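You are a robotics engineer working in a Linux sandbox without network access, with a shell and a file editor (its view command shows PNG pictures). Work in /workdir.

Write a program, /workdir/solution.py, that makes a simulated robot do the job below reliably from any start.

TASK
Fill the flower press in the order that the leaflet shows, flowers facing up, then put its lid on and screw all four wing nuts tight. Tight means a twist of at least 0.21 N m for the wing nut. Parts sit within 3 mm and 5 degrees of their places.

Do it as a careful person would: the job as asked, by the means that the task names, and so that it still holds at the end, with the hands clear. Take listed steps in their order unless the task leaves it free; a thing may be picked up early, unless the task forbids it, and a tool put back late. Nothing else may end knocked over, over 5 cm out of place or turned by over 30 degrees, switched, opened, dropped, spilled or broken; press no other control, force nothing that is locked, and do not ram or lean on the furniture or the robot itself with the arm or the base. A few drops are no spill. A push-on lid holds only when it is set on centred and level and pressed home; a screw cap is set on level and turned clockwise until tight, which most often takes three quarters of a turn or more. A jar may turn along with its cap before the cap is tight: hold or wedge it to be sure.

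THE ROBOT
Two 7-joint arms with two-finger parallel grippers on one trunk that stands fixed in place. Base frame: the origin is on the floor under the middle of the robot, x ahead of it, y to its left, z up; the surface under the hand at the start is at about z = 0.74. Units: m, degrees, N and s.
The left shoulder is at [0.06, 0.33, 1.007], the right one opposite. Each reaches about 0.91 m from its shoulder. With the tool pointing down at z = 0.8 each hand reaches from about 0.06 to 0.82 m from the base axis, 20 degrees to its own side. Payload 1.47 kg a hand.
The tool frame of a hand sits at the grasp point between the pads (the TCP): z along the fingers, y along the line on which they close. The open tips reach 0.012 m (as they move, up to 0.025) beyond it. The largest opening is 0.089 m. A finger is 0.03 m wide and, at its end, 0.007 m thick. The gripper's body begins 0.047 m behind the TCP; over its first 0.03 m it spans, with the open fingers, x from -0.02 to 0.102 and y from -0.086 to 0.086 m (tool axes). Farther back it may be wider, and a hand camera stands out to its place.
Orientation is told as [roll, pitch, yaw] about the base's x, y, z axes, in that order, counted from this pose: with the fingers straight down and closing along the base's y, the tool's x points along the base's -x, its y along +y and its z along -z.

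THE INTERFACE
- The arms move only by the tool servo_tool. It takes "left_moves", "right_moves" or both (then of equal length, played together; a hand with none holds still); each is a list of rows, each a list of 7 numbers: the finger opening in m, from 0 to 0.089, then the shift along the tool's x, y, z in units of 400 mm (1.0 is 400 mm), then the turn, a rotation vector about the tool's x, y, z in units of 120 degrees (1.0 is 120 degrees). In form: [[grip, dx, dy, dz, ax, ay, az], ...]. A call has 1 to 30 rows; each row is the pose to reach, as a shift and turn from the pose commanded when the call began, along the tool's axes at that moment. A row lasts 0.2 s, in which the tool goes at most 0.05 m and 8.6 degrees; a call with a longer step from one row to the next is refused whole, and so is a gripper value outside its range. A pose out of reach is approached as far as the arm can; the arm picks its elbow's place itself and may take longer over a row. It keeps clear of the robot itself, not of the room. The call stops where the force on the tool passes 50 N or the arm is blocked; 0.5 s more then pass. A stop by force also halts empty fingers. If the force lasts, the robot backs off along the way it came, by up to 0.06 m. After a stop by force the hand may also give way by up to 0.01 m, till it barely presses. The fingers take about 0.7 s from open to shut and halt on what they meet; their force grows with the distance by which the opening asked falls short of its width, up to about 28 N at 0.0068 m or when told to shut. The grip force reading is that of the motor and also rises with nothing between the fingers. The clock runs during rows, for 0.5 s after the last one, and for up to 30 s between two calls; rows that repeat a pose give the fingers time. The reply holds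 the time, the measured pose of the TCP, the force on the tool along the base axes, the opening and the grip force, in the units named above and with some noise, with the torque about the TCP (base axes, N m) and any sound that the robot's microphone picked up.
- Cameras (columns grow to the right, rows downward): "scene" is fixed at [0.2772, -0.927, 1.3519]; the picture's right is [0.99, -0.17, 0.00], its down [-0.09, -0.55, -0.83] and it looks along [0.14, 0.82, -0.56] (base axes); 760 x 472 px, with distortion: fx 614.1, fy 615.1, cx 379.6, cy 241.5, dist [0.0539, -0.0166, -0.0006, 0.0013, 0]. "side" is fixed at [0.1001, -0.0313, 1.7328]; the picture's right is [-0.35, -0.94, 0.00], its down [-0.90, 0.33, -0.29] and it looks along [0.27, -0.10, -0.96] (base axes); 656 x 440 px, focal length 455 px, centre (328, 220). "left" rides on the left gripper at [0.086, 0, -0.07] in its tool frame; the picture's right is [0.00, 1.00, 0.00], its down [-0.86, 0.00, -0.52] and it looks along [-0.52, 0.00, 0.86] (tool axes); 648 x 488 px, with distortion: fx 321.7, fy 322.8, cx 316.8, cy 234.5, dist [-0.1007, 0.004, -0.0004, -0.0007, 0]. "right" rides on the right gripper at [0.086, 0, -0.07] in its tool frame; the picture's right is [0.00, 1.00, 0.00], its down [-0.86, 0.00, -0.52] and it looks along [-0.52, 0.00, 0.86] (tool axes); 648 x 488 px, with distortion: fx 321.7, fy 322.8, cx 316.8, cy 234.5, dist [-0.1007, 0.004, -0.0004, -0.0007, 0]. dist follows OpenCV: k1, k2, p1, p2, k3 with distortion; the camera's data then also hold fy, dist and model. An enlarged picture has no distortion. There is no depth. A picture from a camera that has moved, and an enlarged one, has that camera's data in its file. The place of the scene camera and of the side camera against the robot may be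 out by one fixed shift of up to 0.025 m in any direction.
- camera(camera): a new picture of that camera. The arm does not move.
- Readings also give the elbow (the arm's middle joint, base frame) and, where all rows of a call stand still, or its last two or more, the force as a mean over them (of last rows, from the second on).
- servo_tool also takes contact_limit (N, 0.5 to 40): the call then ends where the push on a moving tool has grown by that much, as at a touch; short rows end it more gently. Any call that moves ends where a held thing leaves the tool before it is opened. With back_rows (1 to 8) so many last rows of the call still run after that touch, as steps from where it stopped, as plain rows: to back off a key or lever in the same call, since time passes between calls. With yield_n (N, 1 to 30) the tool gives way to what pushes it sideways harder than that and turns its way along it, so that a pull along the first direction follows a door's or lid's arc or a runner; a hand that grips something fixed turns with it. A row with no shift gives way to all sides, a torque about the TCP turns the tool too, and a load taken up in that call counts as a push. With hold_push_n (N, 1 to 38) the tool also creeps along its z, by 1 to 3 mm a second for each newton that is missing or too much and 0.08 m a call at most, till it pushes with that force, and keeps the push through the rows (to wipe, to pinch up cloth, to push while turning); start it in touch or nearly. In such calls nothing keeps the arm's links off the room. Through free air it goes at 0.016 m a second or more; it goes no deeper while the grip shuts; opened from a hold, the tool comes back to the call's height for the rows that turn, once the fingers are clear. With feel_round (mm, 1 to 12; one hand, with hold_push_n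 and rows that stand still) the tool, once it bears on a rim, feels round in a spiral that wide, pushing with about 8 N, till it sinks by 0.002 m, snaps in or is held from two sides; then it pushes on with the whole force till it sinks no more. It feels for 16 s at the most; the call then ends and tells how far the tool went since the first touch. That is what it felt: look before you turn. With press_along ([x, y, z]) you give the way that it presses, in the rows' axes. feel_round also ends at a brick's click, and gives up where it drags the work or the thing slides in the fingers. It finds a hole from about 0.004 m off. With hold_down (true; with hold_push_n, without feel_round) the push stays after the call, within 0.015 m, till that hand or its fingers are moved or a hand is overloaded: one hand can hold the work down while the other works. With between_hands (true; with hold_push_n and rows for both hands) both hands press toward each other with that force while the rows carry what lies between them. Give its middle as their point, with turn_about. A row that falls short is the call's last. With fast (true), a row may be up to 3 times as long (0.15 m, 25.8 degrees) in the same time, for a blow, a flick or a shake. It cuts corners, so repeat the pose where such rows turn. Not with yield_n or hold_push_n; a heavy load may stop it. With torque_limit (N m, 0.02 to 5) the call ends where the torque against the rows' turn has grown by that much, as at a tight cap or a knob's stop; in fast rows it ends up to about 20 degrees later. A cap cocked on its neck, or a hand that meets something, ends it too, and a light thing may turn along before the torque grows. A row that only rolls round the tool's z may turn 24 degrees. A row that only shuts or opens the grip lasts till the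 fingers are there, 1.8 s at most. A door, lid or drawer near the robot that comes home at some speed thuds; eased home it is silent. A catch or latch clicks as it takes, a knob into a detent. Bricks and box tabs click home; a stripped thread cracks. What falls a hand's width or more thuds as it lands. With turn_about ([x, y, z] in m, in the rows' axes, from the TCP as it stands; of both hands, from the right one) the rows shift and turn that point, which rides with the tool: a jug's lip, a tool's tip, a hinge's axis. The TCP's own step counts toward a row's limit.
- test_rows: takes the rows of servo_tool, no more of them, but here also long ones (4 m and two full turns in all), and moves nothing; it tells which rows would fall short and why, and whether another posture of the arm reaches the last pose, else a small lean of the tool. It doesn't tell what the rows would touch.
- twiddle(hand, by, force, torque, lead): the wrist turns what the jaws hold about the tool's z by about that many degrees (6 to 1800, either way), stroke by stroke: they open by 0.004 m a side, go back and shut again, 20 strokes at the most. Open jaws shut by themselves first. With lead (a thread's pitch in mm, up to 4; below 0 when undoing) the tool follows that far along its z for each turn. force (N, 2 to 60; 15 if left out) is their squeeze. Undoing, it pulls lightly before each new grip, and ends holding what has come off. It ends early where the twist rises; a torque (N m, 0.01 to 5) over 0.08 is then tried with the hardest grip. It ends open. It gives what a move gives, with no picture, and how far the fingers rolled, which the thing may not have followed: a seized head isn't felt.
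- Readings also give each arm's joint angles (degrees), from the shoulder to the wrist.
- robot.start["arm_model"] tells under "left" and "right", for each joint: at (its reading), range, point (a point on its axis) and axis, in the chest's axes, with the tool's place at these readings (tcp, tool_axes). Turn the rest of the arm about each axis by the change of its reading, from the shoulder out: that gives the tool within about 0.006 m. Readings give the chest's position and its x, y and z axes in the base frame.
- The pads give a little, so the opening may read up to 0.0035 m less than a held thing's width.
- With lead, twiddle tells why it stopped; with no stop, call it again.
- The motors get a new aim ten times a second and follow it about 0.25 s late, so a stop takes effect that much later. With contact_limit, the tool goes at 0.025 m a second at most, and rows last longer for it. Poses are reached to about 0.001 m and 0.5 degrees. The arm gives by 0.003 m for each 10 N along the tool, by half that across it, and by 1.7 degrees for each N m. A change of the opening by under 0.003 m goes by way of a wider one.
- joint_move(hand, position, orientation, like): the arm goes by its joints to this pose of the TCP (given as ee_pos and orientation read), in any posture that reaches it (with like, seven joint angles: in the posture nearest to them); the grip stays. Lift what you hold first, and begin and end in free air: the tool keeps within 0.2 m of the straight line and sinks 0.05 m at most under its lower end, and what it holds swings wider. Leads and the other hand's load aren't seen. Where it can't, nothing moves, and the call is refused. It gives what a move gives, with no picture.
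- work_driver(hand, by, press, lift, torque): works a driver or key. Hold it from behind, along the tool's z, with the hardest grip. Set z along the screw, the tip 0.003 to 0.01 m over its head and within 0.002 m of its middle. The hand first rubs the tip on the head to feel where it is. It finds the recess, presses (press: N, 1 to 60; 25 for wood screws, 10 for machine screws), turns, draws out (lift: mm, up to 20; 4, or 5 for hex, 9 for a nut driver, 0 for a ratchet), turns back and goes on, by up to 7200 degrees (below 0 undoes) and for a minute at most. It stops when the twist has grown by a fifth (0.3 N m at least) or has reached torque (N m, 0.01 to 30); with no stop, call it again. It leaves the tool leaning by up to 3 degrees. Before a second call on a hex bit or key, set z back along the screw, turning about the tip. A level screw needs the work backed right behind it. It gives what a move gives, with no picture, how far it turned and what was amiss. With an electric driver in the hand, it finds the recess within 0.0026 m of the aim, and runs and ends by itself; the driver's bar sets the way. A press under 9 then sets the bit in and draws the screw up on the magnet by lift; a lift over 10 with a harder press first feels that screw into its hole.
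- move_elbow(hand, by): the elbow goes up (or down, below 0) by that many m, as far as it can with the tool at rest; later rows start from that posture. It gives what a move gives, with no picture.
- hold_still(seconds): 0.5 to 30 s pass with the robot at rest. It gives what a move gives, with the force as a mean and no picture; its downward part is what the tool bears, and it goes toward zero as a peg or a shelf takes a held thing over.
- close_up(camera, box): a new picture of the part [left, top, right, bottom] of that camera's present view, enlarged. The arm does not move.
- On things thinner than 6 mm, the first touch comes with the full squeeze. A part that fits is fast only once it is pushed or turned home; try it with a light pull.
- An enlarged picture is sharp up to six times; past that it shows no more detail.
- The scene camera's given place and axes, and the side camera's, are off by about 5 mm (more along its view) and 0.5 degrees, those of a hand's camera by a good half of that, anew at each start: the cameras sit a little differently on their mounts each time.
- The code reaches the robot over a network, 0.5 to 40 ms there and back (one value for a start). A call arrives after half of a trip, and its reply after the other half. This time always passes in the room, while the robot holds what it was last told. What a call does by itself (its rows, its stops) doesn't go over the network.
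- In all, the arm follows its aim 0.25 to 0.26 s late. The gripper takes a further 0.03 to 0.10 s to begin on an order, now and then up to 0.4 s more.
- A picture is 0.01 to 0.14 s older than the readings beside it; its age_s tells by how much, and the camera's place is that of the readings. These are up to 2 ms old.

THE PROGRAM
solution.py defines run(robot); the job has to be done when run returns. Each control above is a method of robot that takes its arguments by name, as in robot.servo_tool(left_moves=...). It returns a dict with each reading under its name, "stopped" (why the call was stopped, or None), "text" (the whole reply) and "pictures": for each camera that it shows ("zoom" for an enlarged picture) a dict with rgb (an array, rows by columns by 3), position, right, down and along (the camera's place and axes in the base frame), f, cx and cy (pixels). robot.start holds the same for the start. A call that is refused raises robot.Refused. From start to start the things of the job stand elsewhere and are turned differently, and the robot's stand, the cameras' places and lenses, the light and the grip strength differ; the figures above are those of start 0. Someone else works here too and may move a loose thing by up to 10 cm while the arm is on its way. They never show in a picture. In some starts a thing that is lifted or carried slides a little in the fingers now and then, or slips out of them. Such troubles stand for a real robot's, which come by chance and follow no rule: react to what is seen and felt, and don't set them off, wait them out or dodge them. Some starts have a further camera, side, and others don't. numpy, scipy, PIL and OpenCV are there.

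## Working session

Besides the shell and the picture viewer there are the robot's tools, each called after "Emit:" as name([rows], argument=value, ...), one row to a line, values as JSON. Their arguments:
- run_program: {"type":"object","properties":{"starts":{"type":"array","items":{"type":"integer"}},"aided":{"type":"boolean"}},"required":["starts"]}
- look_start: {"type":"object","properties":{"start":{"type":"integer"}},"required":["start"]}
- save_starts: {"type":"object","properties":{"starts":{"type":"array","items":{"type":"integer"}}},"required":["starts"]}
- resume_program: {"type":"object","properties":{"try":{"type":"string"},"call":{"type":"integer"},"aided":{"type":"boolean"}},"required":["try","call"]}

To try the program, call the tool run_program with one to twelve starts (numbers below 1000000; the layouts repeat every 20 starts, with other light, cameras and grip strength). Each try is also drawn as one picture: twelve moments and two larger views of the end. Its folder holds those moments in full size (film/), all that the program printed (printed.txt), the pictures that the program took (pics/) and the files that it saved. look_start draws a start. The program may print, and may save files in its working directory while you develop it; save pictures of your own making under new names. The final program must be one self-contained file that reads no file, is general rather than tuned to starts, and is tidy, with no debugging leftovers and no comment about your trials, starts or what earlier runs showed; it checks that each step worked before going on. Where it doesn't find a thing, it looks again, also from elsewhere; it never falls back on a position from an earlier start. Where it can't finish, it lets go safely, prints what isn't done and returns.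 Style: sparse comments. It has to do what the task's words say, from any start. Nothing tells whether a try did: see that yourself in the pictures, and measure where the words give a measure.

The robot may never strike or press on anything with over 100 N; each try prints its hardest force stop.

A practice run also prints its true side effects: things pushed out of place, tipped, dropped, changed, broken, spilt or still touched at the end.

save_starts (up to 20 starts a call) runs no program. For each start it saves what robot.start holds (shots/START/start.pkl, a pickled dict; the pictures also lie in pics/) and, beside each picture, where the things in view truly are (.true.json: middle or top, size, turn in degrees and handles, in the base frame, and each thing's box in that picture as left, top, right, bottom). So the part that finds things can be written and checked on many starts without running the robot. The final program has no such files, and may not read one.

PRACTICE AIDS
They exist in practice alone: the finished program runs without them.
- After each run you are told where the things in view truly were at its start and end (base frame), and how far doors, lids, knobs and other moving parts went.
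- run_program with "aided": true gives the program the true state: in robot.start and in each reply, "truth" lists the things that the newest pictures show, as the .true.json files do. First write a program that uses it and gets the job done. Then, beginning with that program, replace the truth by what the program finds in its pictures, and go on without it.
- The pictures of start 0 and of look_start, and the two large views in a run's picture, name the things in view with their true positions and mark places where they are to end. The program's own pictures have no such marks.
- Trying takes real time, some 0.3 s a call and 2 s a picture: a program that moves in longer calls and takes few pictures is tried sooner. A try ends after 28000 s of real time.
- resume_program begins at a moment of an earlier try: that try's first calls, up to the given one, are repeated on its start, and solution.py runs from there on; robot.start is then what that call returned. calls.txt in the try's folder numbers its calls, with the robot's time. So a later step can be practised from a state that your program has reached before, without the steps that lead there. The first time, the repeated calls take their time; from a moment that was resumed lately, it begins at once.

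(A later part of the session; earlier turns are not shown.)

```bash
cd /workdir; sed -n 1,470p src/c_job.py
```

```text
@functools.cache
def hand_points(opening):
    """Points on the outside of a gripper, in its tool frame."""
    w = opening / 2
    profile = [(w, TIP), (w + FINGER, TIP), (w + 0.0135, 0.0145), (w + 0.018, -0.01), (0.053 + 0.75 * w, -0.039),
               (0.052, -0.06)]
    points = [(x, side * y, z) for a, b in zip(profile, profile[1:]) for y, z in np.linspace(a, b, 5)
              for x in np.linspace(-0.015, 0.015, 7) for side in (1, -1)]
    boxes = [((-0.02, -0.052, -0.06), (0.02, 0.052, -0.039)), ((-0.042, -0.052, -0.14), (0.042, 0.052, -0.06)),
             ((-0.063, -0.035, -0.13), (0, 0.035, -0.09)), ((0, -0.03, -0.11), (0.112, 0.03, -0.07)),
             ((-0.05, -0.055, -WRIST), (0.05, 0.055, -0.14))]
    for box in boxes:
        points += itertools.product(*(np.linspace(a, b, int((b - a) / 0.012) + 2) for a, b in zip(*box)))
    return np.array(points)


class Relief:
    """How high things stand round the press, on a grid of 1 mm in the frame of its base."""

    def __init__(self):
        x, y = np.mgrid[-350:401, -650:651] / 1000
        self.height = np.maximum(x - 0.16, 0) * 1.38 - PLATE - BOARD
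        self.height[(abs(x + 0.01) < 0.153) & (abs(y) < 0.403)] = -PLATE

    @staticmethod
    def cells(points):
        return tuple(np.clip(np.round(points[:, :2] * 1000) + (350, 650), 0, (750, 1300)).astype(int).T)

    def add(self, points):
        np.maximum.at(self.height, self.cells(points), points[:, 2])

    def block(self, top, half_x, half_y):
        self.add(top @ np.mgrid[-half_x:half_x:0.0006, -half_y:half_y:0.0006, :1].reshape(3, -1).T)

    def strew(self, points, height):
        """Add what is seen at these points, where nothing is known to stand."""
        seen = np.zeros(self.height.shape, bool)
        seen[self.cells(points)] = True
        seen = ndimage.maximum_filter(seen & (ndimage.maximum_filter(self.height, 9) <= -PLATE), 5)
        self.height[seen] = height

    def under(self, points):
        return self.height[self.cells(points)]


def pinched(tool, thing, axis):
    """The pose of a thing in the hand, once the fingers have centred it and turned this axis of it to theirs."""
    held = tool.inverse() @ thing
    across = held.R @ axis
    return Pose(held.p * (1, 0, 1), swing(across, np.sign(across[1]) * Y) @ held.R)


def pinched_nut(tool, nut):
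    return pinched(tool, nut, np.eye(3)[np.abs(tool.R[:, 1] @ nut.R).argmax()])


def on_wing_tips(nut):
    """Whether a nut rests on its hub and both wing tips; one that lies on its hub alone rolls when pinched."""
    return tilt(nut) > 108 and abs(nut.R[2, 0]) < 0.2


def away_from(spots, point):
    return [spot for spot in spots if np.hypot(*(spot - point)[:2]) > 0.03]


def edge_grip(side, slant, along=0.0):
    """A tool pose on the left or right edge of a sheet, in the sheet's frame."""
    R = rot(Z, -side * slant) @ np.array([X, side * Z, -side * Y]).T
    return Pose(vec(along, side * (SHEET_HALF - 0.012), 0) - TIP * R[:, 2], R)


def scoop(edge, depth, slant, dip, roll, gap):
    """A tool pose whose lower pad is this far below an edge (x outward) and reaches this far past it."""
    R = rot(Z, slant) @ rot(Y, -dip) @ np.array([-roll * Y, roll * Z, -X]).T
    contact = vec(0.015 * abs(np.sin(np.radians(slant))), 0, 0)
    return edge @ Pose(contact - R @ vec(0, -roll * gap, TIP - depth), R)


def leaning(tool, toward, degrees):
    """A tool pose tipped about its finger tips, so that the wrist moves this way."""
    R = rot(np.cross(Z, toward), degrees) @ tool.R
    return Pose(tool @ (TIP * Z) - TIP * R[:, 2], R)


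def rolling(start, degrees, opening, rate):
    """Steps that turn a hand clockwise, following the thread."""
    return [(start.slid(0, 0, turn, PITCH * max(turn, 0) / 360), opening)
            for turn in np.linspace(0, degrees, int(np.ceil(abs(degrees) / rate)) + 1)[1:]]


class Job:
    def __init__(self, robot):
        self.robot = robot
        self.arms = self.right, self.left = Arm(robot, "right"), Arm(robot, "left")
        self.driver = None
        self.stack, self.fetcher, self.patterns = 0.0, {}, {}
        self.kind, self.thickness, self.sheet_out = None, 0.0, False
        self.spots, self.tried = [], []
        self.survey_offsets = itertools.cycle((0.02, 0.1, -0.04))
        self.wings, self.turned, self.twists = {}, dict.fromkeys(CORNERS, 0.0), dict.fromkeys(CORNERS, 0.0)
        # These are kept in the frame of the press's base.
        self.holders, self.standing, self.lid, self.clutter, self.relief = [], [], None, np.zeros((0, 3)), None

    @property
    def base(self):
        return self.driver.base

    def other(self, arm):
        return self.left if arm is self.right else self.right

    def nearest(self, point):
        return min(self.arms, key=lambda arm: np.linalg.norm(point - arm.shoulder))

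    def use(self, arm):
        self.other(arm).park()
        return arm

    def let_go(self):
        """Set down what the hands hold, and lift them clear."""
        self.wings, self.spots = {}, []
        for arm in self.arms:
            with contextlib.suppress(self.robot.Refused):
                holding = arm.opening == 0 and arm.width > 0.001
                if holding:
                    arm.touch(0.3, 3, 0.005)
                if holding or arm.aim.p[2] < 0.88:
                    arm.grip(min(arm.width + 0.015, OPEN))
                    arm.attempt(arm.aim.slid(0, 0, z=-0.025), step=0.006, contact_limit=6)
                    arm.attempt(arm.aim + max(0.92 - arm.aim.p[2], 0.05) * Z, step=0.02)

    def retry(self, step, *arguments, tries=3):
        for left in reversed(range(tries)):
            try:
                return step(*arguments)
            except (Trouble, self.robot.Refused):
                if not left:
                    raise
                self.let_go()

    def find_press(self):
        for arm in self.arms:
            arm.wake()
        for arm, x, y in (self.right, 0.33, -0.15), (self.right, 0.45, -0.05), (self.left, 0.38, 0.15):
            view = self.use(arm).look(vec(x + 0.17, y, TABLE), vec(x, y, 1.19), roll=30)
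            score, base = find_base(view, Pose((0.52, -0.05, TABLE + BOARD + PLATE)), (0.25, 0.4, 45))
            if score > 0.3:
                self.driver = self.nearest(base.p)
                self.driver.base = base
                return
        raise Trouble("the press was not found")

    def gauge(self, arm):
        """Calibrate a hand's camera on the base of the press, whose height is found by touch."""
        self.use(arm)
        centre, s = self.base.p, arm.side
        eyes = (-0.17, 0.03 * s, 0.27), (-0.02, 0.12 * s, 0.29), (0, 0, 0.26), (-0.03, -0.08 * s, 0.34)
        views = [arm.look(centre, centre + eye, 0.1, roll) for eye, roll in zip(eyes, (30, 110, 190, 260))]
        base = calibrate(views, self.base, 5)[1]
        above = Pose(base @ vec(-0.03, 0.03 * s, TIP + 0.008), down(180))
        if arm.reaches(above + 0.05 * Z):
            arm.travel(above, 0.9, opening=0)
            if not arm.touch(0.018):
                raise Trouble("the base of the press was not felt")
            base.p[2] = arm.pose.p[2] - TIP
            arm.move(arm.aim + 0.1 * Z)
        else:
            base.p[2] = centre[2]
        arm.correction, arm.base = calibrate(views, base, 0.2)
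        arm.balance = colour_balance(views, arm.base)

    def read_order(self):
        arm, centre = self.use(self.right), self.base.p
        for eye in (-0.08, 0, 0.36), (-0.05, -0.08, 0.32), (-0.14, 0.06, 0.4):
            order = read_leaflet(arm.look(centre + (0.29, 0, 0.12), centre + eye, roll=30), arm.base)
            if order:
                return [kind for flower in order for kind in ("card", flower)]
        raise Trouble("the leaflet could not be read")

    def overhead(self, arm):
        """A picture of the press from straight above, by which its place is brought up to date."""
        view = self.use(arm).look(arm.base.p, arm.base.p + 0.27 * Z, 0.11)
        for guess in arm.base, find_base(view, arm.base, (0.05, 0.05, 10))[1]:
            base, agreed = locate(view, guess, BOLT_TIPS, 0.008, 2.5, 0.0005)
            shift = arm.base.inverse() @ base
            if agreed > min(0.45 + 40 * np.linalg.norm(shift.p), 0.65):
                for each in self.arms:
                    each.base = each.base.slid(*shift.p[:2], shift.yaw)
                break
        return view

    def map_out(self):
        """Note how high things stand; wood or brass that is not accounted for counts as a nut."""
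        self.relief = relief = Relief()
        relief.block(Pose(self.stack * Z), 0.0685, 0.0685)
        for corner in CORNERS:
            bolt = vec(*np.multiply(corner, BOLT_AT), BOLT_HEIGHT + 0.002)
            relief.block(Pose(bolt * (1.12, 1.12, 0)), 0.0165, 0.0165)
            relief.block(Pose(bolt), 0.005, 0.005)
            if corner in self.wings:
                relief.block(Pose(bolt + 0.012 * Z, rot(Z, self.wings[corner] - self.base.yaw)), 0.017, 0.009)
        for spot in self.holders:
            relief.block(Pose(spot + 0.004 * Z), 0.011, 0.025)
        for spot in self.standing:
            relief.block(Pose(spot + 0.113 * Z), 0.007, 0.063)
        if self.lid:
            relief.block(self.lid + 0.001 * Z, 0.0685, 0.0685)
            relief.block(self.lid + 0.017 * Z, 0.011, 0.057)
        relief.strew(self.clutter, 0.008)

    def clears(self, arm, tool, opening):
        points = arm.base.inverse() @ tool @ hand_points(opening)
        return (points[:, 2] > self.relief.under(points)).all()

    def fits(self, arm, tool, opening):
        """Whether the hand reaches this pose from above without touching anything."""
        return self.clears(arm, tool, opening) and arm.reaches(tool) and arm.reaches(tool + 0.05 * Z)

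    def untried(self, tool):
        return not any(np.allclose(tool.R, other.R, atol=0.1) and np.allclose(tool.p, other.p, atol=0.005)
                       for other in self.tried)

    def rub(self, arm, first, last, opening):
        """Set the finger tips down on a thing, and take it along from one pose of the hand to another."""
        self.use(arm).travel(first + 0.035 * Z, 0.93, opening=opening)
        arm.touch(0.05, 2, 0.003)
        shift, turn = (last.p - first.p) * (1, 1, 0), wrap(last.yaw - first.yaw)
        arm.press(3, [(Pose(arm.aim.p + k * shift, rot(Z, k * turn) @ arm.aim.R), opening)
                      for k in np.linspace(-0.1, 1.05, 30).clip(0, 1)])
        arm.move(arm.aim + 0.1 * Z)

    def find_plates(self, first, shape, edge, wanted):
        """Plates that lie anywhere round the press, as (arm, pose of the plate's top, close views of it)."""
        for arm, y in (first, 0.25), (first, 0), (self.other(first), 0.25):
            area = self.use(arm).base.slid(0, y * arm.side, z=-PLATE)
            views = [arm.look(area.p, area @ vec(*eye)) for eye in ((-0.02, 0, 0.42), (-0.14, 0, 0.41))]
            for agreed, rough in hunt(views, shape, edge, area, (0.2, 0.18), 50000):
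                if agreed > 0.5 and wanted(arm.base.inverse() @ rough, {kind_of(view, rough) for view in views}):
                    eyes = (0, 0, 0.3), (-0.15, 0.08 * arm.side, 0.26), (-0.08, -0.15 * arm.side, 0.26)
                    near = [arm.look(rough.p, rough.p + eye, radius) for eye, radius in zip(eyes, (0.16, 0.11, 0.11))]
                    agreed, plate = hunt(near, shape, edge, Pose((*rough.p[:2], area.p[2])), 0.02, 10000, rough)[0]
                    if agreed > 0.7 and wanted(arm.base.inverse() @ plate, {kind_of(view, plate) for view in near}):
                        yield arm, plate, near

    # The sheets

    def see_sheets(self, arm, kinds, count):
        """The poses of the sheets of these kinds that stand on this arm's side."""
        area, sheets = self.use(arm).base.slid(0, 0.26 * arm.side, z=-PLATE), []
        for eye in (-0.22, 0, 0.37), (-0.17, 0.06 * arm.side, 0.37), (-0.26, -0.04 * arm.side, 0.35):
            view = arm.look(area @ vec(-0.04, 0, 0.06), area @ vec(*eye), 0.19, roll=45)
            for kind, sheet in find_sheets(view, area, (0.16, 0.15, 0)):
                self.fetcher[kind], spot = arm, (arm.base.inverse() @ sheet.p) * (1, 1, 0)
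                self.patterns.setdefault(kind, print_of(view, sheet))
                self.holders, self.standing = (away_from(spots, spot) + [spot] for spots in (self.holders, self.standing))
                if kind in kinds:
                    sheets = [other for other in sheets if np.linalg.norm(other.p - sheet.p) > 0.03] + [sheet]
            if len(sheets) >= count:
                break
        return sheets

    def take_stock(self, order):
        self.lid = self.find_lid()
        for arm in self.arms:
            self.see_sheets(arm, order, 3)
        for kind in set(order) - set(self.fetcher):
            raise Trouble(f"no {kind} is seen in a holder")

    def tilted_place(self, arm):
        """The line on which a sheet's far edge is set down, and the sheet's pose as it gets there."""
        hinge = arm.base.slid(0, -arm.side * (SHEET_HALF - 0.0025), z=self.stack)
        return hinge, hinge @ Pose(R=rot(X, 25 * arm.side)) @ Pose((0, arm.side * SHEET_HALF, self.thickness / 2))

    def sheet_grip(self, arm, sheet):
        """A tool pose at the outer edge of a standing sheet, such that the press is in reach too."""
        place = self.tilted_place(arm)[1]
        ways = [(22, 0), (26, 0), (26, -0.01), (30, -0.01), (30, -0.02), (34, -0.02)]
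        if arm.base.p[1] * arm.side <= 0:
            ways = [(8, 0), (14, 0), (14, -0.01)] + ways
        return sheet @ min((edge_grip(arm.side, *way) for way in ways),
                           key=lambda grip: max(REACH, arm.stretch(sheet @ grip), arm.stretch(place @ grip)))

    def pluck_sheet(self, arm, sheet):
        """Pinch a standing sheet and lift it; its pose in the hand."""
        grasp = self.sheet_grip(arm, sheet)
        arm.fly(arm.within_reach(Pose(grasp.p * (1, 1, 0) + HIGH * Z, grasp.R)), (-35, 20, 10, 115, 50, 100, -142))
        arm.move(Pose(grasp.p * (1, 1, 0) + (sheet.p[2] + 0.085) * Z, grasp.R), opening=0.026)
        arm.move(grasp, step=0.005, rest=1, contact_limit=6)
        self.sheet_out = True
        arm.grip(0)
        arm.check_grip(0.0005, 0.005)
        held = pinched(arm.pose, sheet, Z)
        self.standing = away_from(self.standing, arm.base.inverse() @ sheet.p)
        arm.move(arm.aim + 0.065 * Z, step=0.01)
        return held

    def scoops(self, top):
        """Ways to get a finger under a loose sheet, as (merit, arm, its pose in the hand, edge, two tool poses)."""
        places = [(turn, along) for turn in range(0, 360, 90) for along in (0, 0.02, -0.02)]
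        places += [(turn, 0) for turn in range(45, 360, 90)]
        for (turn, along), slant, roll, arm in itertools.product(places, (0, 15, -15, 30, -30), (1, -1), self.arms):
            local = Pose(R=rot(Z, turn)).slid((SHEET_HALF + FLAT) / 2 ** 0.5 if turn % 90 else SHEET_HALF, along)
            edge = (arm.base @ top @ local).slid(0, 0, z=-self.thickness)
            for depth, dip in itertools.product((0.012, 0.008, 0.005, 0.0035), (0, 12, 22, 30, 37, 44)):
                tool = scoop(edge, depth, slant, dip, roll, 0.012 if dip else 0.009)
                outside = tool + (depth + 0.006) * edge.R[:, 0]
                if all(self.fits(arm, pose + -0.0005 * Z, 0.024) for pose in (tool, outside)):
                    if self.untried(tool):
                        held = scoop(local, depth, slant, 0, roll, 0).inverse()
                        yield depth / (1 + abs(slant) / 30), arm, held, edge, outside, tool
                    break

    def scoop_sheet(self, top, turns):
        """Pinch a loose sheet by a raised edge and lift it; the arm, and the sheet's pose in the hand."""
        self.map_out()
        ways = list(self.scoops(top))
        if not ways:
            self.draw_to_edge(top)
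            raise Trouble("a loose sheet has no edge that a finger gets under")
        _, arm, held, edge, outside, tool = max(
            ways, key=lambda way: way[0] * (1.6 if self.layable(*way[1:3], turns) else 1))
        self.tried.append(tool)
        self.use(arm).park()
        arm.travel(outside + 0.03 * Z, 0.98, opening=0.024)
        arm.move(outside + 0.003 * Z, step=0.005, contact_limit=4)
        arm.settle(outside, 0.0008, 3, step=0.003)
        for lift in 0, 0.001, 0.002:
            if arm.attempt(tool + lift * Z, step=0.002, rest=1, contact_limit=4):
                break
        arm.grip(0)
        arm.check_grip(0.0005, 0.019)
        # The sheet swings up about its far edge until it lies flat between the pads.
        span, normal = 2 * SHEET_HALF * edge.R[:, 0], edge.R[:, 2]
        arm.move(arm.aim + (swing(normal, tool.R @ held.R[:, 2]) @ span - span), step=0.006)
        arm.move(arm.within_reach(arm.aim + (HIGH - arm.aim.p[2]) * Z), step=0.03)
        arm.check_grip(0.0005, 0.005)
        return arm, held

    def drag(self, start, goal):
        """Move a lying sheet with two finger tips on its margins; the poses are in the base's frame."""
        self.map_out()
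        for arm, turn in itertools.product((self.driver, self.other(self.driver)), (0, 180, 90, 270)):
            first, last = (arm.base @ Pose(pose.p + TIP * Z, down(pose.yaw + turn)) for pose in (start, goal))
            if all(self.fits(arm, pose + 0.015 * Z, OPEN) for pose in (first, last)):
                return self.rub(arm, first, last, OPEN)

    def draw_to_edge(self, top):
        """Drag a sheet to where it juts out over the board's edge."""
        def cost(goal):
            swept = np.concatenate([SHEET[:, 0] @ goal.R.T + p for p in np.linspace(top.p, goal.p, 12)])
            return np.linalg.norm(goal.p - top.p) + 5 * np.mean(self.relief.under(swept) > -PLATE)

        x, y, _ = top.p
        spots = (0.115, y), (-0.135, y), (x, 0.375 * np.sign(y)), (0, 0.375 * np.sign(y)), (0.08, 0.375 * np.sign(y))
        goals = [Pose((*spot, self.thickness - PLATE), rot(Z, top.yaw - wrap(top.yaw, 90))) for spot in spots]
        for goal in sorted(goals, key=cost):
            if self.untried(goal) and any(self.scoops(goal)):
                self.tried.append(goal)
                self.drag(top, goal)
                return

    def hover(self, arm):
        return self.tilted_place(arm)[1] + vec(0, 0.007 * arm.side, 0.057 - self.stack / 2)

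    def carry_sheet(self, arm, held):
        """Take a sheet to above the press, and tip it face up on the first part of the way."""
        start, hover = (arm.aim @ held).p, self.hover(arm)
        ways = [Pose(start + (hover.p - start) * (0.2, share, 1) + 0.015 * X, hover.R) for share in (0.35, 0.5, 0.7)]
        ways = [tool for tool in (way @ held.inverse() for way in ways) if arm.stretch(tool) < REACH]
        arm.move(*ways[:1], step=0.01, contact_limit=4)
        arm.move(hover @ held.inverse())

    def upright(self, view, sheet):
        """The pose of a sheet, turned so that its flower points as it did in the holder."""
        fits = [(print_of(view, sheet @ turn) * self.patterns[self.kind]).sum() for turn in TURNS]
        return sheet if self.kind == "card" else sheet @ TURNS[np.argmax(np.add(fits, (0.1, 0, 0, 0)))]

    def see_in_hand(self, arm, held):
        watcher = self.other(arm)
        frame = watcher.base @ arm.base.inverse() @ arm.pose
        face = (frame @ held).slid(0, 0, z=self.thickness / 2)
        for eye in (-0.05, -0.14 * arm.side, 0.25), (-0.12, -0.1 * arm.side, 0.24), (0.03, -0.15 * arm.side, 0.24):
            view = watcher.look(face.p, face.p + eye, 0.12, roll=60)
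            for spread in (0.02, 0.014, 14), (0.07, 0.04, 45):
                seen, agreed = locate(view, scan(view, face, SHEET, spread, 0.002, any_edge)[0][1], SHEET, 0.003, 3)
                if agreed > 0.65:
                    return frame.inverse() @ self.upright(view, seen).slid(0, 0, z=-self.thickness / 2)
        raise Trouble("the sheet is not seen in the hand")

    def layable(self, arm, held, turns):
        """The first of these turns of a held sheet in which this arm can lay it, as its pose in the hand."""
        for turn in turns:
            grip = (held @ turn).inverse()
            along, across, _ = grip @ (TIP * Z)
            tool = self.tilted_place(arm)[1] @ grip
            if (abs(along) < 0.026 and 0.036 < arm.side * across < 0.0545 and grip.R[0, 0] > 0.75
                    and arm.stretch(tool) < REACH + 0.01 and self.clears(arm, tool, self.thickness)):
                return held @ turn
        return None

    def meeting(self, giver, held):
        """Where a held sheet is offered, face up, and the grip by which the other hand takes it."""
        taker, hold = self.other(giver), held.inverse()
        slants = sorted((0, 14, 22, 28), key=lambda slant: not self.layable(
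            taker, edge_grip(taker.side, slant).inverse(), TURNS[:1]))
        for turn in (0, 90, -90, 180):
            grip = Pose(R=rot(Z, turn * taker.side)) @ edge_grip(taker.side, slants[0])
            sheet = Pose((0.45, 0, 0.97), rot(Z, 90 - heading(giver.side * (grip.R - hold.R)[:, 2])))
            if np.linalg.norm(grip.p - hold.p) > 0.095 and (sheet @ hold).R[0, 2] > -0.5:
                return sheet, grip
        raise Trouble("a sheet cannot be handed over")

    def hand_over(self, giver, held):
        """Pass a sheet to the other hand, which takes it by the middle of an edge; its pose in that hand."""
        taker = self.other(giver)
        taker.park()
        offer = self.meeting(giver, held)[0] @ held.inverse()
        giver.fly(offer + 0.08 * Z, (-10, 0, 10, 100, 80, 90, 0))
        giver.move(offer, rest=1)
        held = self.see_in_hand(giver, held)
        sheet, grip = self.meeting(giver, held)
        giver.move(sheet @ held.inverse(), rest=1)
        sheet = taker.base @ giver.base.inverse() @ giver.pose @ held
        taker.move((sheet @ grip).slid(0, 0, z=-0.07) + 0.13 * Z, (sheet @ grip).slid(0, 0, z=-0.04), opening=0.026)
        taker.move(sheet @ grip, step=0.005, rest=1, contact_limit=6)
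        taker.grip(0)
        taker.check_grip(0.0005, 0.005)
        giver.grip(0.026)
        giver.move(giver.aim.slid(0, 0, z=-0.06), step=0.015)
        giver.park()
        return pinched(taker.pose, sheet, Z)

    def put_in(self, arm, held, turns):
        """Lay a held sheet in the press, passing it from hand to hand until the grip allows that; the arm that did."""
        self.clutter = self.clutter[:0]
        self.map_out()
        for rounds in range(9):
            ready = self.layable(arm, held, turns if rounds < 5 else turns + TURNS)
            if not ready:
                arm, held = self.other(arm), self.hand_over(arm, held)
                continue
            hover = self.hover(arm) @ ready.inverse()
            arm.travel(hover, arm.aim.p[2])
            held = self.see_in_hand(arm, ready)
            if self.layable(arm, held, TURNS[:1]) and self.lay_sheet(arm, held):
                return arm
        raise Trouble("a sheet does not go into the press")

    def lay_sheet(self, arm, held):
        """Set the sheet's far edge down between the bolts, then lower the near edge on one finger."""
        s = arm.side
        hinge, tilted = self.tilted_place(arm)
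        clear = s * 0.007 * Y
        tool = tilted @ held.inverse()
        arm.move(tool + clear + 0.04 * Z)
        if not arm.attempt(tool + clear + 0.005 * Z, step=0.005, contact_limit=4):
            arm.check_grip(0.0005, 0.005)
            return False
        arm.move(tool + 0.003 * Z, step=0.003)
        arm.move(tool, step=0.002)
        self.lower_edge(arm, hinge)
        arm.move(arm.aim + s * 0.01 * Y, step=0.002)
        arm.move(arm.aim + vec(0, s * 0.01, 0.03), step=0.015)
        arm.move(arm.aim + 0.12 * Z)
        return True

    def lower_edge(self, arm, hinge):
        s, start = arm.side, arm.aim.R
        pointing = hinge.R @ rot(X, 50 * s) @ (-s * Y)
```

```bash
cd /workdir; sed -n 470,930p src/c_job.py
```

```text
        pointing = hinge.R @ rot(X, 50 * s) @ (-s * Y)
        turn = turn_of(start.T @ np.array([hinge.R[:, 0], np.cross(pointing, hinge.R[:, 0]), pointing]).T)
        last = np.degrees(max(0.0097 - self.stack, 0.0037) / (2 * SHEET_HALF))
        lower, steps = -np.sign(start[2, 1]), []
        along, reach, _ = rot(X, -25 * s) @ (hinge.inverse() @ (arm.aim @ (TIP * Z)))
        overlap = 2 * SHEET_HALF - s * reach
        for k in np.linspace(0, 1, 13)[1:]:
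            R = start @ rot(turn, min(1, 1.5 * k) * np.linalg.norm(turn))
            edge = hinge @ (rot(X, s * (25 + (last - 25) * k)) @ vec(along, 2 * s * SHEET_HALF, 0))
            opening = self.thickness + (0.018 - self.thickness) * min(1, 2 * k)
            tip = edge + unit(R[:, 2] * (0, 1, 1)) * (overlap + (0.003 - overlap) * k)
            steps.append((Pose(tip - R @ vec(0, lower * opening / 2, TIP), R), opening))
        arm.play(steps)

    def see_top(self, arm):
        """Check that the sheet lies on top of the stack, and put it straight if need be."""
        place = Pose((self.stack + self.thickness) * Z)
        for degrees in 2.3, 3, 3.7, 4.5:
            view = self.overhead(arm)
            sheet, agreed = locate(view, arm.base @ place, SHEET, 0.006, 10, 0.0005)
            if agreed < 0.72 or kind_of(view, sheet) != self.kind:
                raise Trouble(f"the {self.kind} does not lie face up in the press")
            off = arm.base.inverse() @ sheet
            if np.hypot(*off.p[:2]) < 0.0028 and abs(off.yaw) < degrees:
                return
            self.drag(off, place)
        raise Trouble(f"the {self.kind} lies off its place")

    def retrieve_sheet(self, turns):
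        """Pick up a sheet that has got loose; the arm and its pose in the hand, or None if none lies about."""
        def loose(top, faces):
            astray = tilt(top) > 4 or np.linalg.norm(top.p - (self.stack + self.thickness) * Z) > 0.0045
            return astray and tilt(top) < 80 and (self.kind in faces or faces == {None})

        edge = card_edge if self.kind == "card" else white_edge
        for arm, top, views in self.find_plates(self.fetcher[self.kind], SHEET, edge, loose):
            ground = Pose((*top.p[:2], arm.base.p[2] - 0.003))
            self.clutter = arm.base.inverse() @ clutter_round(views[0], top, ground)
            face = Pose() if any(kind_of(view, top) for view in views) else OVER
            top = arm.base.inverse() @ self.upright(views[0], top)
            arm, held = self.scoop_sheet(top, [face @ turn for turn in turns])
            return arm, held @ face
        return None

    def place_sheet(self, count):
        arm = self.fetcher[self.kind]
        turns = TURNS + [OVER @ turn for turn in TURNS] if self.kind == "card" else TURNS[:1]
        standing = self.see_sheets(arm, [self.kind], count)
        if len(standing) >= (count if self.sheet_out else 1):
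            taken = arm, self.pluck_sheet(arm, max(standing, key=lambda sheet: sheet.p[0]))
            self.carry_sheet(*taken)
        else:
            taken = self.retrieve_sheet(turns)
        self.see_top(self.other(self.put_in(*taken, turns)) if taken else arm)

    def add_sheet(self, kind, count):
        """Lay a sheet of this kind, of which so many are left."""
        self.kind, self.thickness = kind, CARD if kind == "card" else BLOTTER
        self.sheet_out, self.tried = False, []
        self.retry(self.place_sheet, count, tries=10)
        self.stack += self.thickness

    # The lid

    def find_lid(self):
        def loose(top, faces):
            return np.linalg.norm(top.p) > 0.012 and "wood" in faces

        for arm, top, views in self.find_plates(self.left, RIM, brown_edge, loose):
            return arm.base.inverse() @ along_bar(views, top)
        raise Trouble("the lid was not found")

    def lid_plan(self, lid):
        """An arm, and a pose of its hand on the lid that reaches both the lid and the press."""
        for lean, arm, flip in itertools.product((0, 8, -8, 15, -15, 22, -22), self.arms, (90, -90)):
            grip = leaning(Pose((0, 0, TIP + 0.003 + 0.015 * np.sin(np.radians(abs(lean)))), down(flip)), Y, lean)
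            for place in (arm.base.slid(0, 0, turn, self.stack + PLATE) for turn in (0, 180)):
                if arm.reaches((lid + 0.05 * Z) @ grip) and arm.reaches((place + 0.04 * Z) @ grip):
                    return arm, grip, place
        raise Trouble("the lid is out of reach")

    def take_lid(self):
        rough, self.lid = self.lid or self.find_lid(), None
        arm = self.use(self.lid_plan(self.base @ rough)[0])
        lid = arm.base @ rough
        if tilt(rough) < 3 and abs(rough.p[2]) < 0.004:
            level = Pose((*lid.p[:2], arm.base.p[2]), rot(Z, lid.yaw))
            lid, agreed = locate(arm.look(level.p, level.p + 0.27 * Z, 0.11), level, RIM, 0.012, 8, 0.0015, wood_edge)
            if agreed < 0.5:
                raise Trouble("the lid is no longer where it was")
        arm, grip, place = self.lid_plan(lid)
        self.use(arm).travel((lid + 0.035 * lid.R[:, 2]) @ grip, 0.93, opening=0.045)
        arm.move(lid @ grip, step=0.005, rest=1, contact_limit=6)
        arm.grip(0)
        arm.check_grip(0.013, 0.02)
        held = pinched(arm.pose, lid, X)
        arm.move(arm.aim + 0.03 * Z, step=0.006)
        return arm, held, place

    def lower_lid(self, arm, held, place):
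        for doubt, offset in (0.0025, 0), (0, 0), (0, 0.002), (0, -0.002):
            above = (place + 0.035 * Z) @ held.inverse()
            arm.travel(above, above.p[2] + 0.01, rest=2)
            seen, agreed = follow_slide(arm.picture(), arm.pose, held, HELD_LID)
            if agreed > 0.35 and np.linalg.norm(seen.p - held.p) > doubt:
                held = seen
                arm.move((place + 0.035 * Z) @ held.inverse())
            arm.settle(place.slid(0, offset, z=BOLT_HEIGHT - self.stack + 0.003) @ held.inverse())
            arm.touch(BOLT_HEIGHT - self.stack + 0.006, 5, 0.002)
            if (arm.pose @ held).p[2] > place.p[2] + 0.003:
                arm.press(10, [(arm.aim, 0)] * 15)
            arm.check_grip(0.013, 0.02)
            if (arm.pose @ held).p[2] < place.p[2] + 0.003:
                return
        raise Trouble("the lid does not go over the bolts")

    def lid_is_on(self):
        view, top = self.overhead(self.driver), self.driver.base.slid(0, 0, z=self.stack + PLATE)
        return locate(view, top, RIM, 0.002, 1, 0.0005, wood_edge)[1] > 0.7

    def add_lid(self):
        if not self.lid_is_on():
            arm, held, place = self.take_lid()
            self.lower_lid(arm, held, place)
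            arm.grip(0.045)
            arm.move(arm.aim + 0.08 * Z)
            if not self.lid_is_on():
                raise Trouble("the lid does not lie level on the press")
        self.lid = Pose((self.stack + PLATE) * Z)

    # The nuts

    def survey(self, back):
        """Note where nuts may be, those on the press first, and all else that stands on the board."""
        found, clutter = [], []
        for arm, y in (self.left, 0.28), (self.driver, 0), (self.right, -0.28):
            area, half = arm.base.slid(-0.025, y, z=-0.003), (0.172, 0.18)
            view = self.use(arm).look(area.p, area @ vec(-back, 0, 0.4))
            warm = arm.base.inverse() @ warm_points(view, area, half)
            clutter.append(warm[(np.abs(warm).max(1) > 0.08) & (warm[:, 0] > -0.185)])
            for brass in distant_brass, deep_brass:
                for score, spot in brass_spots(view, area, half, brass):
                    ray = view.camera.p - spot
                    on_lid = spot + ray * (self.stack + PLATE + 0.01) / ray[2]
                    if np.abs(arm.base.inverse() @ on_lid).max() < PLATE_HALF:
                        spot = on_lid
                    local = arm.base.inverse() @ spot
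                    on_wood = np.abs(local).max() < 0.082 or (np.abs(self.holders - local) < (0.013, 0.028, 1)).all(1).any()
                    found.append((on_wood and brass is distant_brass, -score - on_wood, spot))
        plain, doubtful, self.clutter = [], [], np.concatenate(clutter)
        for in_doubt, _, spot in sorted(found, key=lambda entry: entry[:2]):
            known = plain + doubtful + [self.bolt(corner) for corner in self.wings]
            if all(np.linalg.norm((spot - other)[:2]) > 0.018 for other in known):
                (doubtful if in_doubt else plain).append(spot)
        self.spots = plain or doubtful[:2]

    def see_nut(self, arm, spot):
        """The pose of the nut near this spot, or None."""
        above = self.use(arm).look(spot, spot + 0.26 * Z, 0.04)
        roomy = unit((arm.shoulder + vec(0.42, -0.08 * arm.side, 0) - spot) * (1, 1, 0))
        sides = [rot(Z, turn) @ roomy for turn in (0, 60, -60)]
        sides.sort(key=lambda side: np.abs(self.base.inverse() @ (spot + 0.035 * side))[:2].max() < PLATE_HALF)
        for side in sides[:2]:
            views = [above, arm.look(spot, spot + 0.22 * Z + 0.14 * side, 0.035)]
            nut, match = max((fit_nut(views, spot, brass) for brass in (any_brass, deep_brass)), key=lambda fit: fit[1])
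            if not 0.4 < match < 0.65:
                break
        if match < 0.65:
            return None
        if tilt(nut) < 6:
            nut = Pose(nut @ NUT_MIDDLE - NUT_MIDDLE, rot(Z, nut.yaw))
        grounds = arm.base.p[2] + vec(-PLATE - BOARD, -PLATE, self.stack + PLATE)
        gap = min(grounds - (nut @ np.concatenate(NUT))[:, 2].min(), key=abs)
        return nut + gap * (abs(gap) < 0.003) * Z

    def free_spots(self, near):
        grid = np.mgrid[-0.13:0.1:0.02, -0.36:0.37:0.02, -PLATE:0].reshape(3, -1).T
        around = np.array([(x, y, 0) for radius in (0.012, 0.025, 0.04) for x, y in circle(0, 0, radius, 24)])
        spots = [self.base @ spot for spot in grid if self.relief.under(spot + around).max() <= -PLATE]
        return sorted((spot for spot in spots if 0.36 < np.hypot(*(spot - self.driver.shoulder)[:2]) < 0.62),
                      key=lambda spot: np.linalg.norm(spot - near) + 3 * max(0, self.base.p[0] - 0.07 - spot[0]))

    def driver_grips(self, nut):
        """Grips that bring a nut on: (tool pose, opening, attitude to put it down in, or None if it is ready)."""
        if tilt(nut) < 45:
            for off, flip in itertools.product((0, 10, -10), (0, 180)):
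                yield nut @ Pose((0, 0, TIP + 0.0098), down(flip + off)), 0.011, None
            return
        # A lying nut is pinched across its wing tips with the corners of the fingers, and tipped up in the air.
        level = Pose(nut @ WING_TIPS, rot(Z, heading(nut.R[:, 2])))
        wings = level.R[:, 0]
        handy = -0.3 < wings @ unit((self.driver.shoulder - nut.p) * (1, 1, 0)) < 0.5 and (nut.p + 0.22 * wings)[0] > 0.32
        if handy and on_wing_tips(nut):
            R = rot(Y, 55) @ DOWN
            attitude = rot(level.R[:, 1], -86) @ nut.R
            yield level @ Pose(-R @ vec(-0.013, 0, TIP - 0.002), R), 0.038, attitude

    def moving_grips(self, arm, nut):
        """Grips that only serve to take a nut to a better place."""
        if tilt(nut) > 45:
            level = Pose(nut @ WING_TIPS, rot(Z, heading(nut.R[:, 2])))
            if on_wing_tips(nut):
                for lean, shift, flip in itertools.product((0, 15, 25), (0, 0.01, -0.01), (0, 180)):
                    tool = level @ Pose((shift, 0, TIP - 0.0025), down(flip))
                    yield leaning(tool, level.R[:, 0] * np.sign(-shift or 1), lean), 0.038, nut.R
            attitude = rot(level.R[:, 1], 120 - tilt(nut)) @ nut.R
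            for shift, flip in itertools.product((0, 0.012, -0.012), (90, -90)):
                yield Pose(nut @ HUB_MIDDLE, level.R) @ Pose((0, shift, TIP + 0.003), down(flip)), 0.015, attitude
            return
        leans = [(arm.shoulder - nut.p, lean) for lean in (0, 4, 8, 14, 20, 26)]
        leans += [(nut.p - self.base.p, lean) for lean in (10, 20)]
        for (off, shift), (toward, lean), flip in itertools.product(
                itertools.product((0, 10, -10, 30, -30), (0, 0.012, -0.012)), leans, (0, 180)):
            tool = nut @ Pose(R=down(flip + off)) @ Pose((shift, 0, -TIP - 0.0108))
            yield leaning(tool, toward, lean), 0.011 if abs(off) < 20 else 0.023, rot(Z, nut.yaw)

    def place_for(self, arm, held, opening, attitude, near):
        """Where to put a held nut down so that the driving hand can go on with it."""
        shape = np.concatenate([*NUT, held.inverse() @ hand_points(opening)]) @ attitude.T
        for spot, turn in itertools.product(self.free_spots(near), (0, 30, -30, 60, -60, 90, -90, 135, -135, 180)):
            place = Pose(spot - shape[:, 2].min() * Z, rot(Z, turn) @ attitude)
            lying = Pose(place.p, rot(Z, heading(place.R[:, 2]) + 90) @ rot(X, 120))
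            settled = lying if tilt(place) > 60 else Pose(spot, rot(Z, place.yaw))
            if (self.fits(arm, place @ held.inverse() + 0.001 * Z, opening)
                    and any(self.fits(self.driver, tool + 0.001 * Z, width) for tool, width, _ in self.driver_grips(settled))):
                return place
        return None

    def nut_plan(self, nut, seer):
        """An arm, its pose and opening at the nut, and where it puts the nut down (None: on a bolt)."""
        middle = nut @ NUT_MIDDLE
        self.clutter = self.clutter[np.hypot(*(self.clutter - seer.base.inverse() @ middle).T[:2]) > 0.022]
        self.map_out()
        ways = [(seer, self.driver_grips(nut))] * (seer is self.driver)
        ways += [(arm, self.moving_grips(arm, nut)) for arm in (seer, self.other(seer))]
        for arm, grips in ways:
            for tool, opening, attitude in grips:
                if self.untried(tool) and self.fits(arm, tool + 0.0005 * Z, opening):
                    if attitude is None:
                        return arm, tool, opening, None
                    place = self.place_for(arm, pinched_nut(tool, nut), opening, attitude, middle)
                    if place:
                        return arm, tool, opening, place
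        self.draw_clear(seer, nut)
        raise Trouble("a nut lies where no hand can take it")

    def draw_clear(self, arm, nut):
        """Drag a nut toward open ground, under the tips of the closed fingers."""
        def crowding(goal):
            around = [goal + (*step, 0) for radius in (0.01, 0.02, 0.03) for step in circle(0, 0, radius, 24)]
            passed = np.concatenate([body + k * (goal - middle) for k in (0.1, 0.3, 0.6, 1)])
            return sum(np.mean(self.relief.under(np.array(points)) > body[:, 2].min() + 0.002) for points in (around, passed))

        local = arm.base.inverse() @ nut
        body, middle = local @ np.concatenate(NUT), local @ NUT_MIDDLE
        goals = [middle + (*step, 0) for radius in (0.03, 0.015) for step in circle(0, 0, radius, 16)]
        goal = min((goal for goal in goals if goal[0] > min(middle[0], -0.183) - 0.001), key=crowding)
        top = local @ HUB_MIDDLE * (1, 1, 0) + (body[:, 2].max() + TIP) * Z
        for shift, turn in itertools.product((0, 0.01, -0.01), (0, 180, 90, -90, 45, -45, 135, -135)):
            first = arm.base @ Pose(top, down(local.yaw + turn)).slid(shift, 0)
            last = first + arm.base.R @ (goal - middle)
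            if self.untried(first) and all(self.fits(arm, pose + -0.001 * Z, 0) for pose in (first, last)):
                self.tried.append(first)
                return self.rub(arm, first, last, 0)

    def pick_nut(self, arm, tool, opening, nut):
        self.tried.append(tool)
        self.use(arm).travel(tool + 0.02 * Z, 0.9, opening=opening)
        arm.move(tool + 0.003 * Z, step=0.005, contact_limit=6)
        arm.settle(tool, 0.0008, 3, step=0.003, contact_limit=8)
        if on_wing_tips(nut) and opening > 0.03:
            arm.touch(0.002, 1.5)
        arm.grip(0)
        arm.check_grip(max(opening - 0.025, 0.001), opening - 0.005)
        held = pinched_nut(arm.pose, nut)
        arm.move(arm.aim + 0.005 * Z, step=0.002)
        arm.wait(0.5)
        if arm.force[2] < -2:
            raise Trouble("a nut does not come away")
        self.tried = []
        arm.move(arm.aim + 0.018 * Z, step=0.009)
        return held

    def headroom(self, arm, held, goal):
        """The height at which a hand with a nut passes over all that stands on its way to a pose."""
        body = np.concatenate([hand_points(arm.width), held @ np.concatenate(NUT)])
        heights = []
        for pose in arm.way([goal], 0.005):
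            points = arm.base.inverse() @ pose @ body
            heights.append(pose.p[2] + (self.relief.under(points) - points[:, 2]).max())
        return max(heights) + 0.02

    def put_nut(self, arm, held, place, opening):
        above = place @ held.inverse() + 0.008 * Z
        arm.travel(above, self.headroom(arm, held, above))
        arm.touch(0.012, 2)
        arm.grip(opening)
        arm.move(arm.aim + 0.03 * Z, step=0.008)
        self.spots.insert(0, place @ NUT_MIDDLE)

    def take_nut(self):
        """Bring a nut upright into the driving hand, by way of a free spot if need be; its pose in the hand and before."""
        if not self.spots:
            self.survey(next(self.survey_offsets))
        for _ in range(8):
            if not self.spots:
                break
            spot = self.spots.pop(0)
            seer = self.driver if self.driver.reaches(Pose(spot + 0.08 * Z, down(180))) else self.nearest(spot)
            nut = self.see_nut(seer, spot)
            if nut is None:
                continue
            arm, tool, opening, place = self.nut_plan(nut, seer)
            held = self.pick_nut(arm, tool, opening, nut)
            if place is None:
                return held, nut
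            self.put_nut(arm, held, place, opening)
        raise Trouble("no further nut could be taken")

    def bolt(self, corner):
        return self.driver.base @ vec(*np.multiply(corner, BOLT_AT), BOLT_HEIGHT)

    def see_bolts(self):
        """Note from above which bolts bear a nut, and how its wings stand."""
        view = self.overhead(self.driver)
        seen = {corner: nut_on_bolt(view, self.driver.base, corner) for corner in CORNERS}
        self.wings = {corner: yaw for corner, yaw in seen.items() if yaw is not None}

    def start_nut(self, held, bolt):
        """Set the held nut on a bolt and turn it; whether the thread has taken it."""
        arm = self.driver
        R = down(heading(bolt - arm.shoulder) + 180 * arm.side + 135)
        above = Pose(bolt + 0.005 * Z - R @ held.p, R)
        arm.travel(above + 0.008 * Z, 0.85)
        arm.settle(above, 0.0006, step=0.004, contact_limit=6)
        if arm.touch(0.013):
            arm.press(4)
            first = arm.pose.p[2]
            arm.press(4, rolling(arm.aim, 260, 0, 14), torque_limit=0.15)
            if first - arm.pose.p[2] > 0.0004:
                return True
        # A nut that has caught the thread makes a light pull feel the weight of the press.
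        low = arm.aim
        arm.move(low + 0.004 * Z, step=0.001)
        arm.wait(1.5)
        caught = arm.force[2] < -1.3
        if caught:
            arm.move(low, step=0.001)
        return caught

    def seat_nut(self, corner):
        self.see_bolts()
        if corner not in self.wings:
            held, origin = self.take_nut()
            self.turned[corner] = 0.0
            if self.start_nut(held, self.bolt(corner)):
                self.leave()
            else:
                self.put_nut(self.driver, held, origin, 0.011)
            self.see_bolts()
        if corner not in self.wings:
            raise Trouble("a nut does not take the thread")

    def nut_grip(self, corner):
        height = TIP + 0.009 - PITCH * self.turned[corner] / 360
        return Pose(self.bolt(corner) + height * Z, down(self.wings[corner]))

    def visit(self, corner):
        """Bring the open fingers down beside the wings of a nut on its bolt."""
        arm = self.use(self.driver)
        if corner not in self.wings:
            self.see_bolts()
        if corner not in self.wings:
            raise Trouble("a nut is no longer seen on its bolt")
        grip = min((self.nut_grip(corner).slid(0, 0, turn) for turn in (0, 180)),
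                   key=lambda grip: abs(arm.twist(grip) - arm.twist(arm.aim, arm.last_joint)) + 360 * (not arm.reaches(grip)))
        arm.travel(grip + 0.008 * Z, grip.p[2] + 0.035, opening=0.03)
        arm.move(grip, step=0.004, contact_limit=6)

    def leave(self):
        self.driver.grip(0.03)
        self.driver.move(self.driver.aim + 0.035 * Z)

    def stroke(self, corner, degrees, opening, torque, rate):
        """Turn a nut by this much at most, with a new grip if the wrist needs one."""
        arm = self.driver
        grip, wound = Pose(self.nut_grip(corner).p, arm.aim.R), -arm.side * arm.last_joint
        steps = [(grip, arm.opening)]
        if wound > 0 and wound + degrees > 110:
            steps = [(arm.aim, 0.048), (grip, 0.048)] + rolling(grip, -180, 0.048, 22.5)
            grip, wound = steps[-1][0], wound - 180
        steps += [(grip, opening)] * (steps[-1][1] != opening) + rolling(grip, min(degrees, 115 - wound), opening, rate)
        arm.play(steps + steps[-1:], torque_limit=torque)
        self.turned[corner] += (grip.yaw - arm.pose.yaw + 20) % 360 - 20
        self.wings[corner] = arm.pose.yaw
        arm.check_grip(0.001, 0.012)

    def run_down(self, corner, total):
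        """Spin a nut down until it has turned this far in all, or bears; a loose grip does not drag the press."""
        self.visit(corner)
        stops = 0
        while self.turned[corner] < total - 10 and stops < 2:
            self.stroke(corner, min(total - self.turned[corner], 180), SLOT, 0.15, RATE)
            stops = stops + 1 if self.driver.stopped else 0
        self.leave()

    def add_nut(self, corner):
        self.retry(self.seat_nut, corner, tries=10)
        self.retry(self.run_down, corner, 1440)

    def firm_up(self, corner):
        """Turn a nut on in small steps until it resists twice running; whether it did so at once."""
        self.visit(corner)
        twists = []
        while len(twists) < 6 and not (len(twists) > 1 and min(twists[-2:]) > TORQUE):
            self.stroke(corner, 5 if self.twists[corner] > 0.18 else 12, 0, 0.7, 8)
            self.twists[corner] = 1.0 if self.driver.stopped else self.driver.moment[2]
            twists.append(self.twists[corner])
        self.leave()
        return min(twists) > TORQUE

    def tighten(self):
        """Tighten crosswise, a little at a time so that the lid stays level, until a round finds all nuts tight."""
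        self.see_bolts()
        for total, corner in itertools.product((1640, 1750), CORNERS):
            self.retry(self.run_down, corner, total)
        for _ in range(15):
            if all([self.retry(self.firm_up, corner) for corner in CORNERS]):
                return
        raise Trouble("the nuts do not get tight")

    def do(self):
        self.retry(self.find_press)
        for arm in self.driver, self.other(self.driver):
            self.retry(self.gauge, arm)
        order = self.retry(self.read_order)
        self.retry(self.take_stock, order)
        for k, kind in enumerate(order):
            self.add_sheet(kind, order[k:].count(kind))
        self.retry(self.add_lid, tries=6)
        for corner in CORNERS:
            self.retry(self.add_nut, corner, tries=2)
        self.tighten()


def run(robot):
    job = Job(robot)
    try:
        job.do()
    except (Trouble, robot.Refused) as trouble:
        print("Not done:", trouble)
        job.let_go()
    with contextlib.suppress(Trouble, robot.Refused):
        for arm in job.arms:
            arm.park()
```

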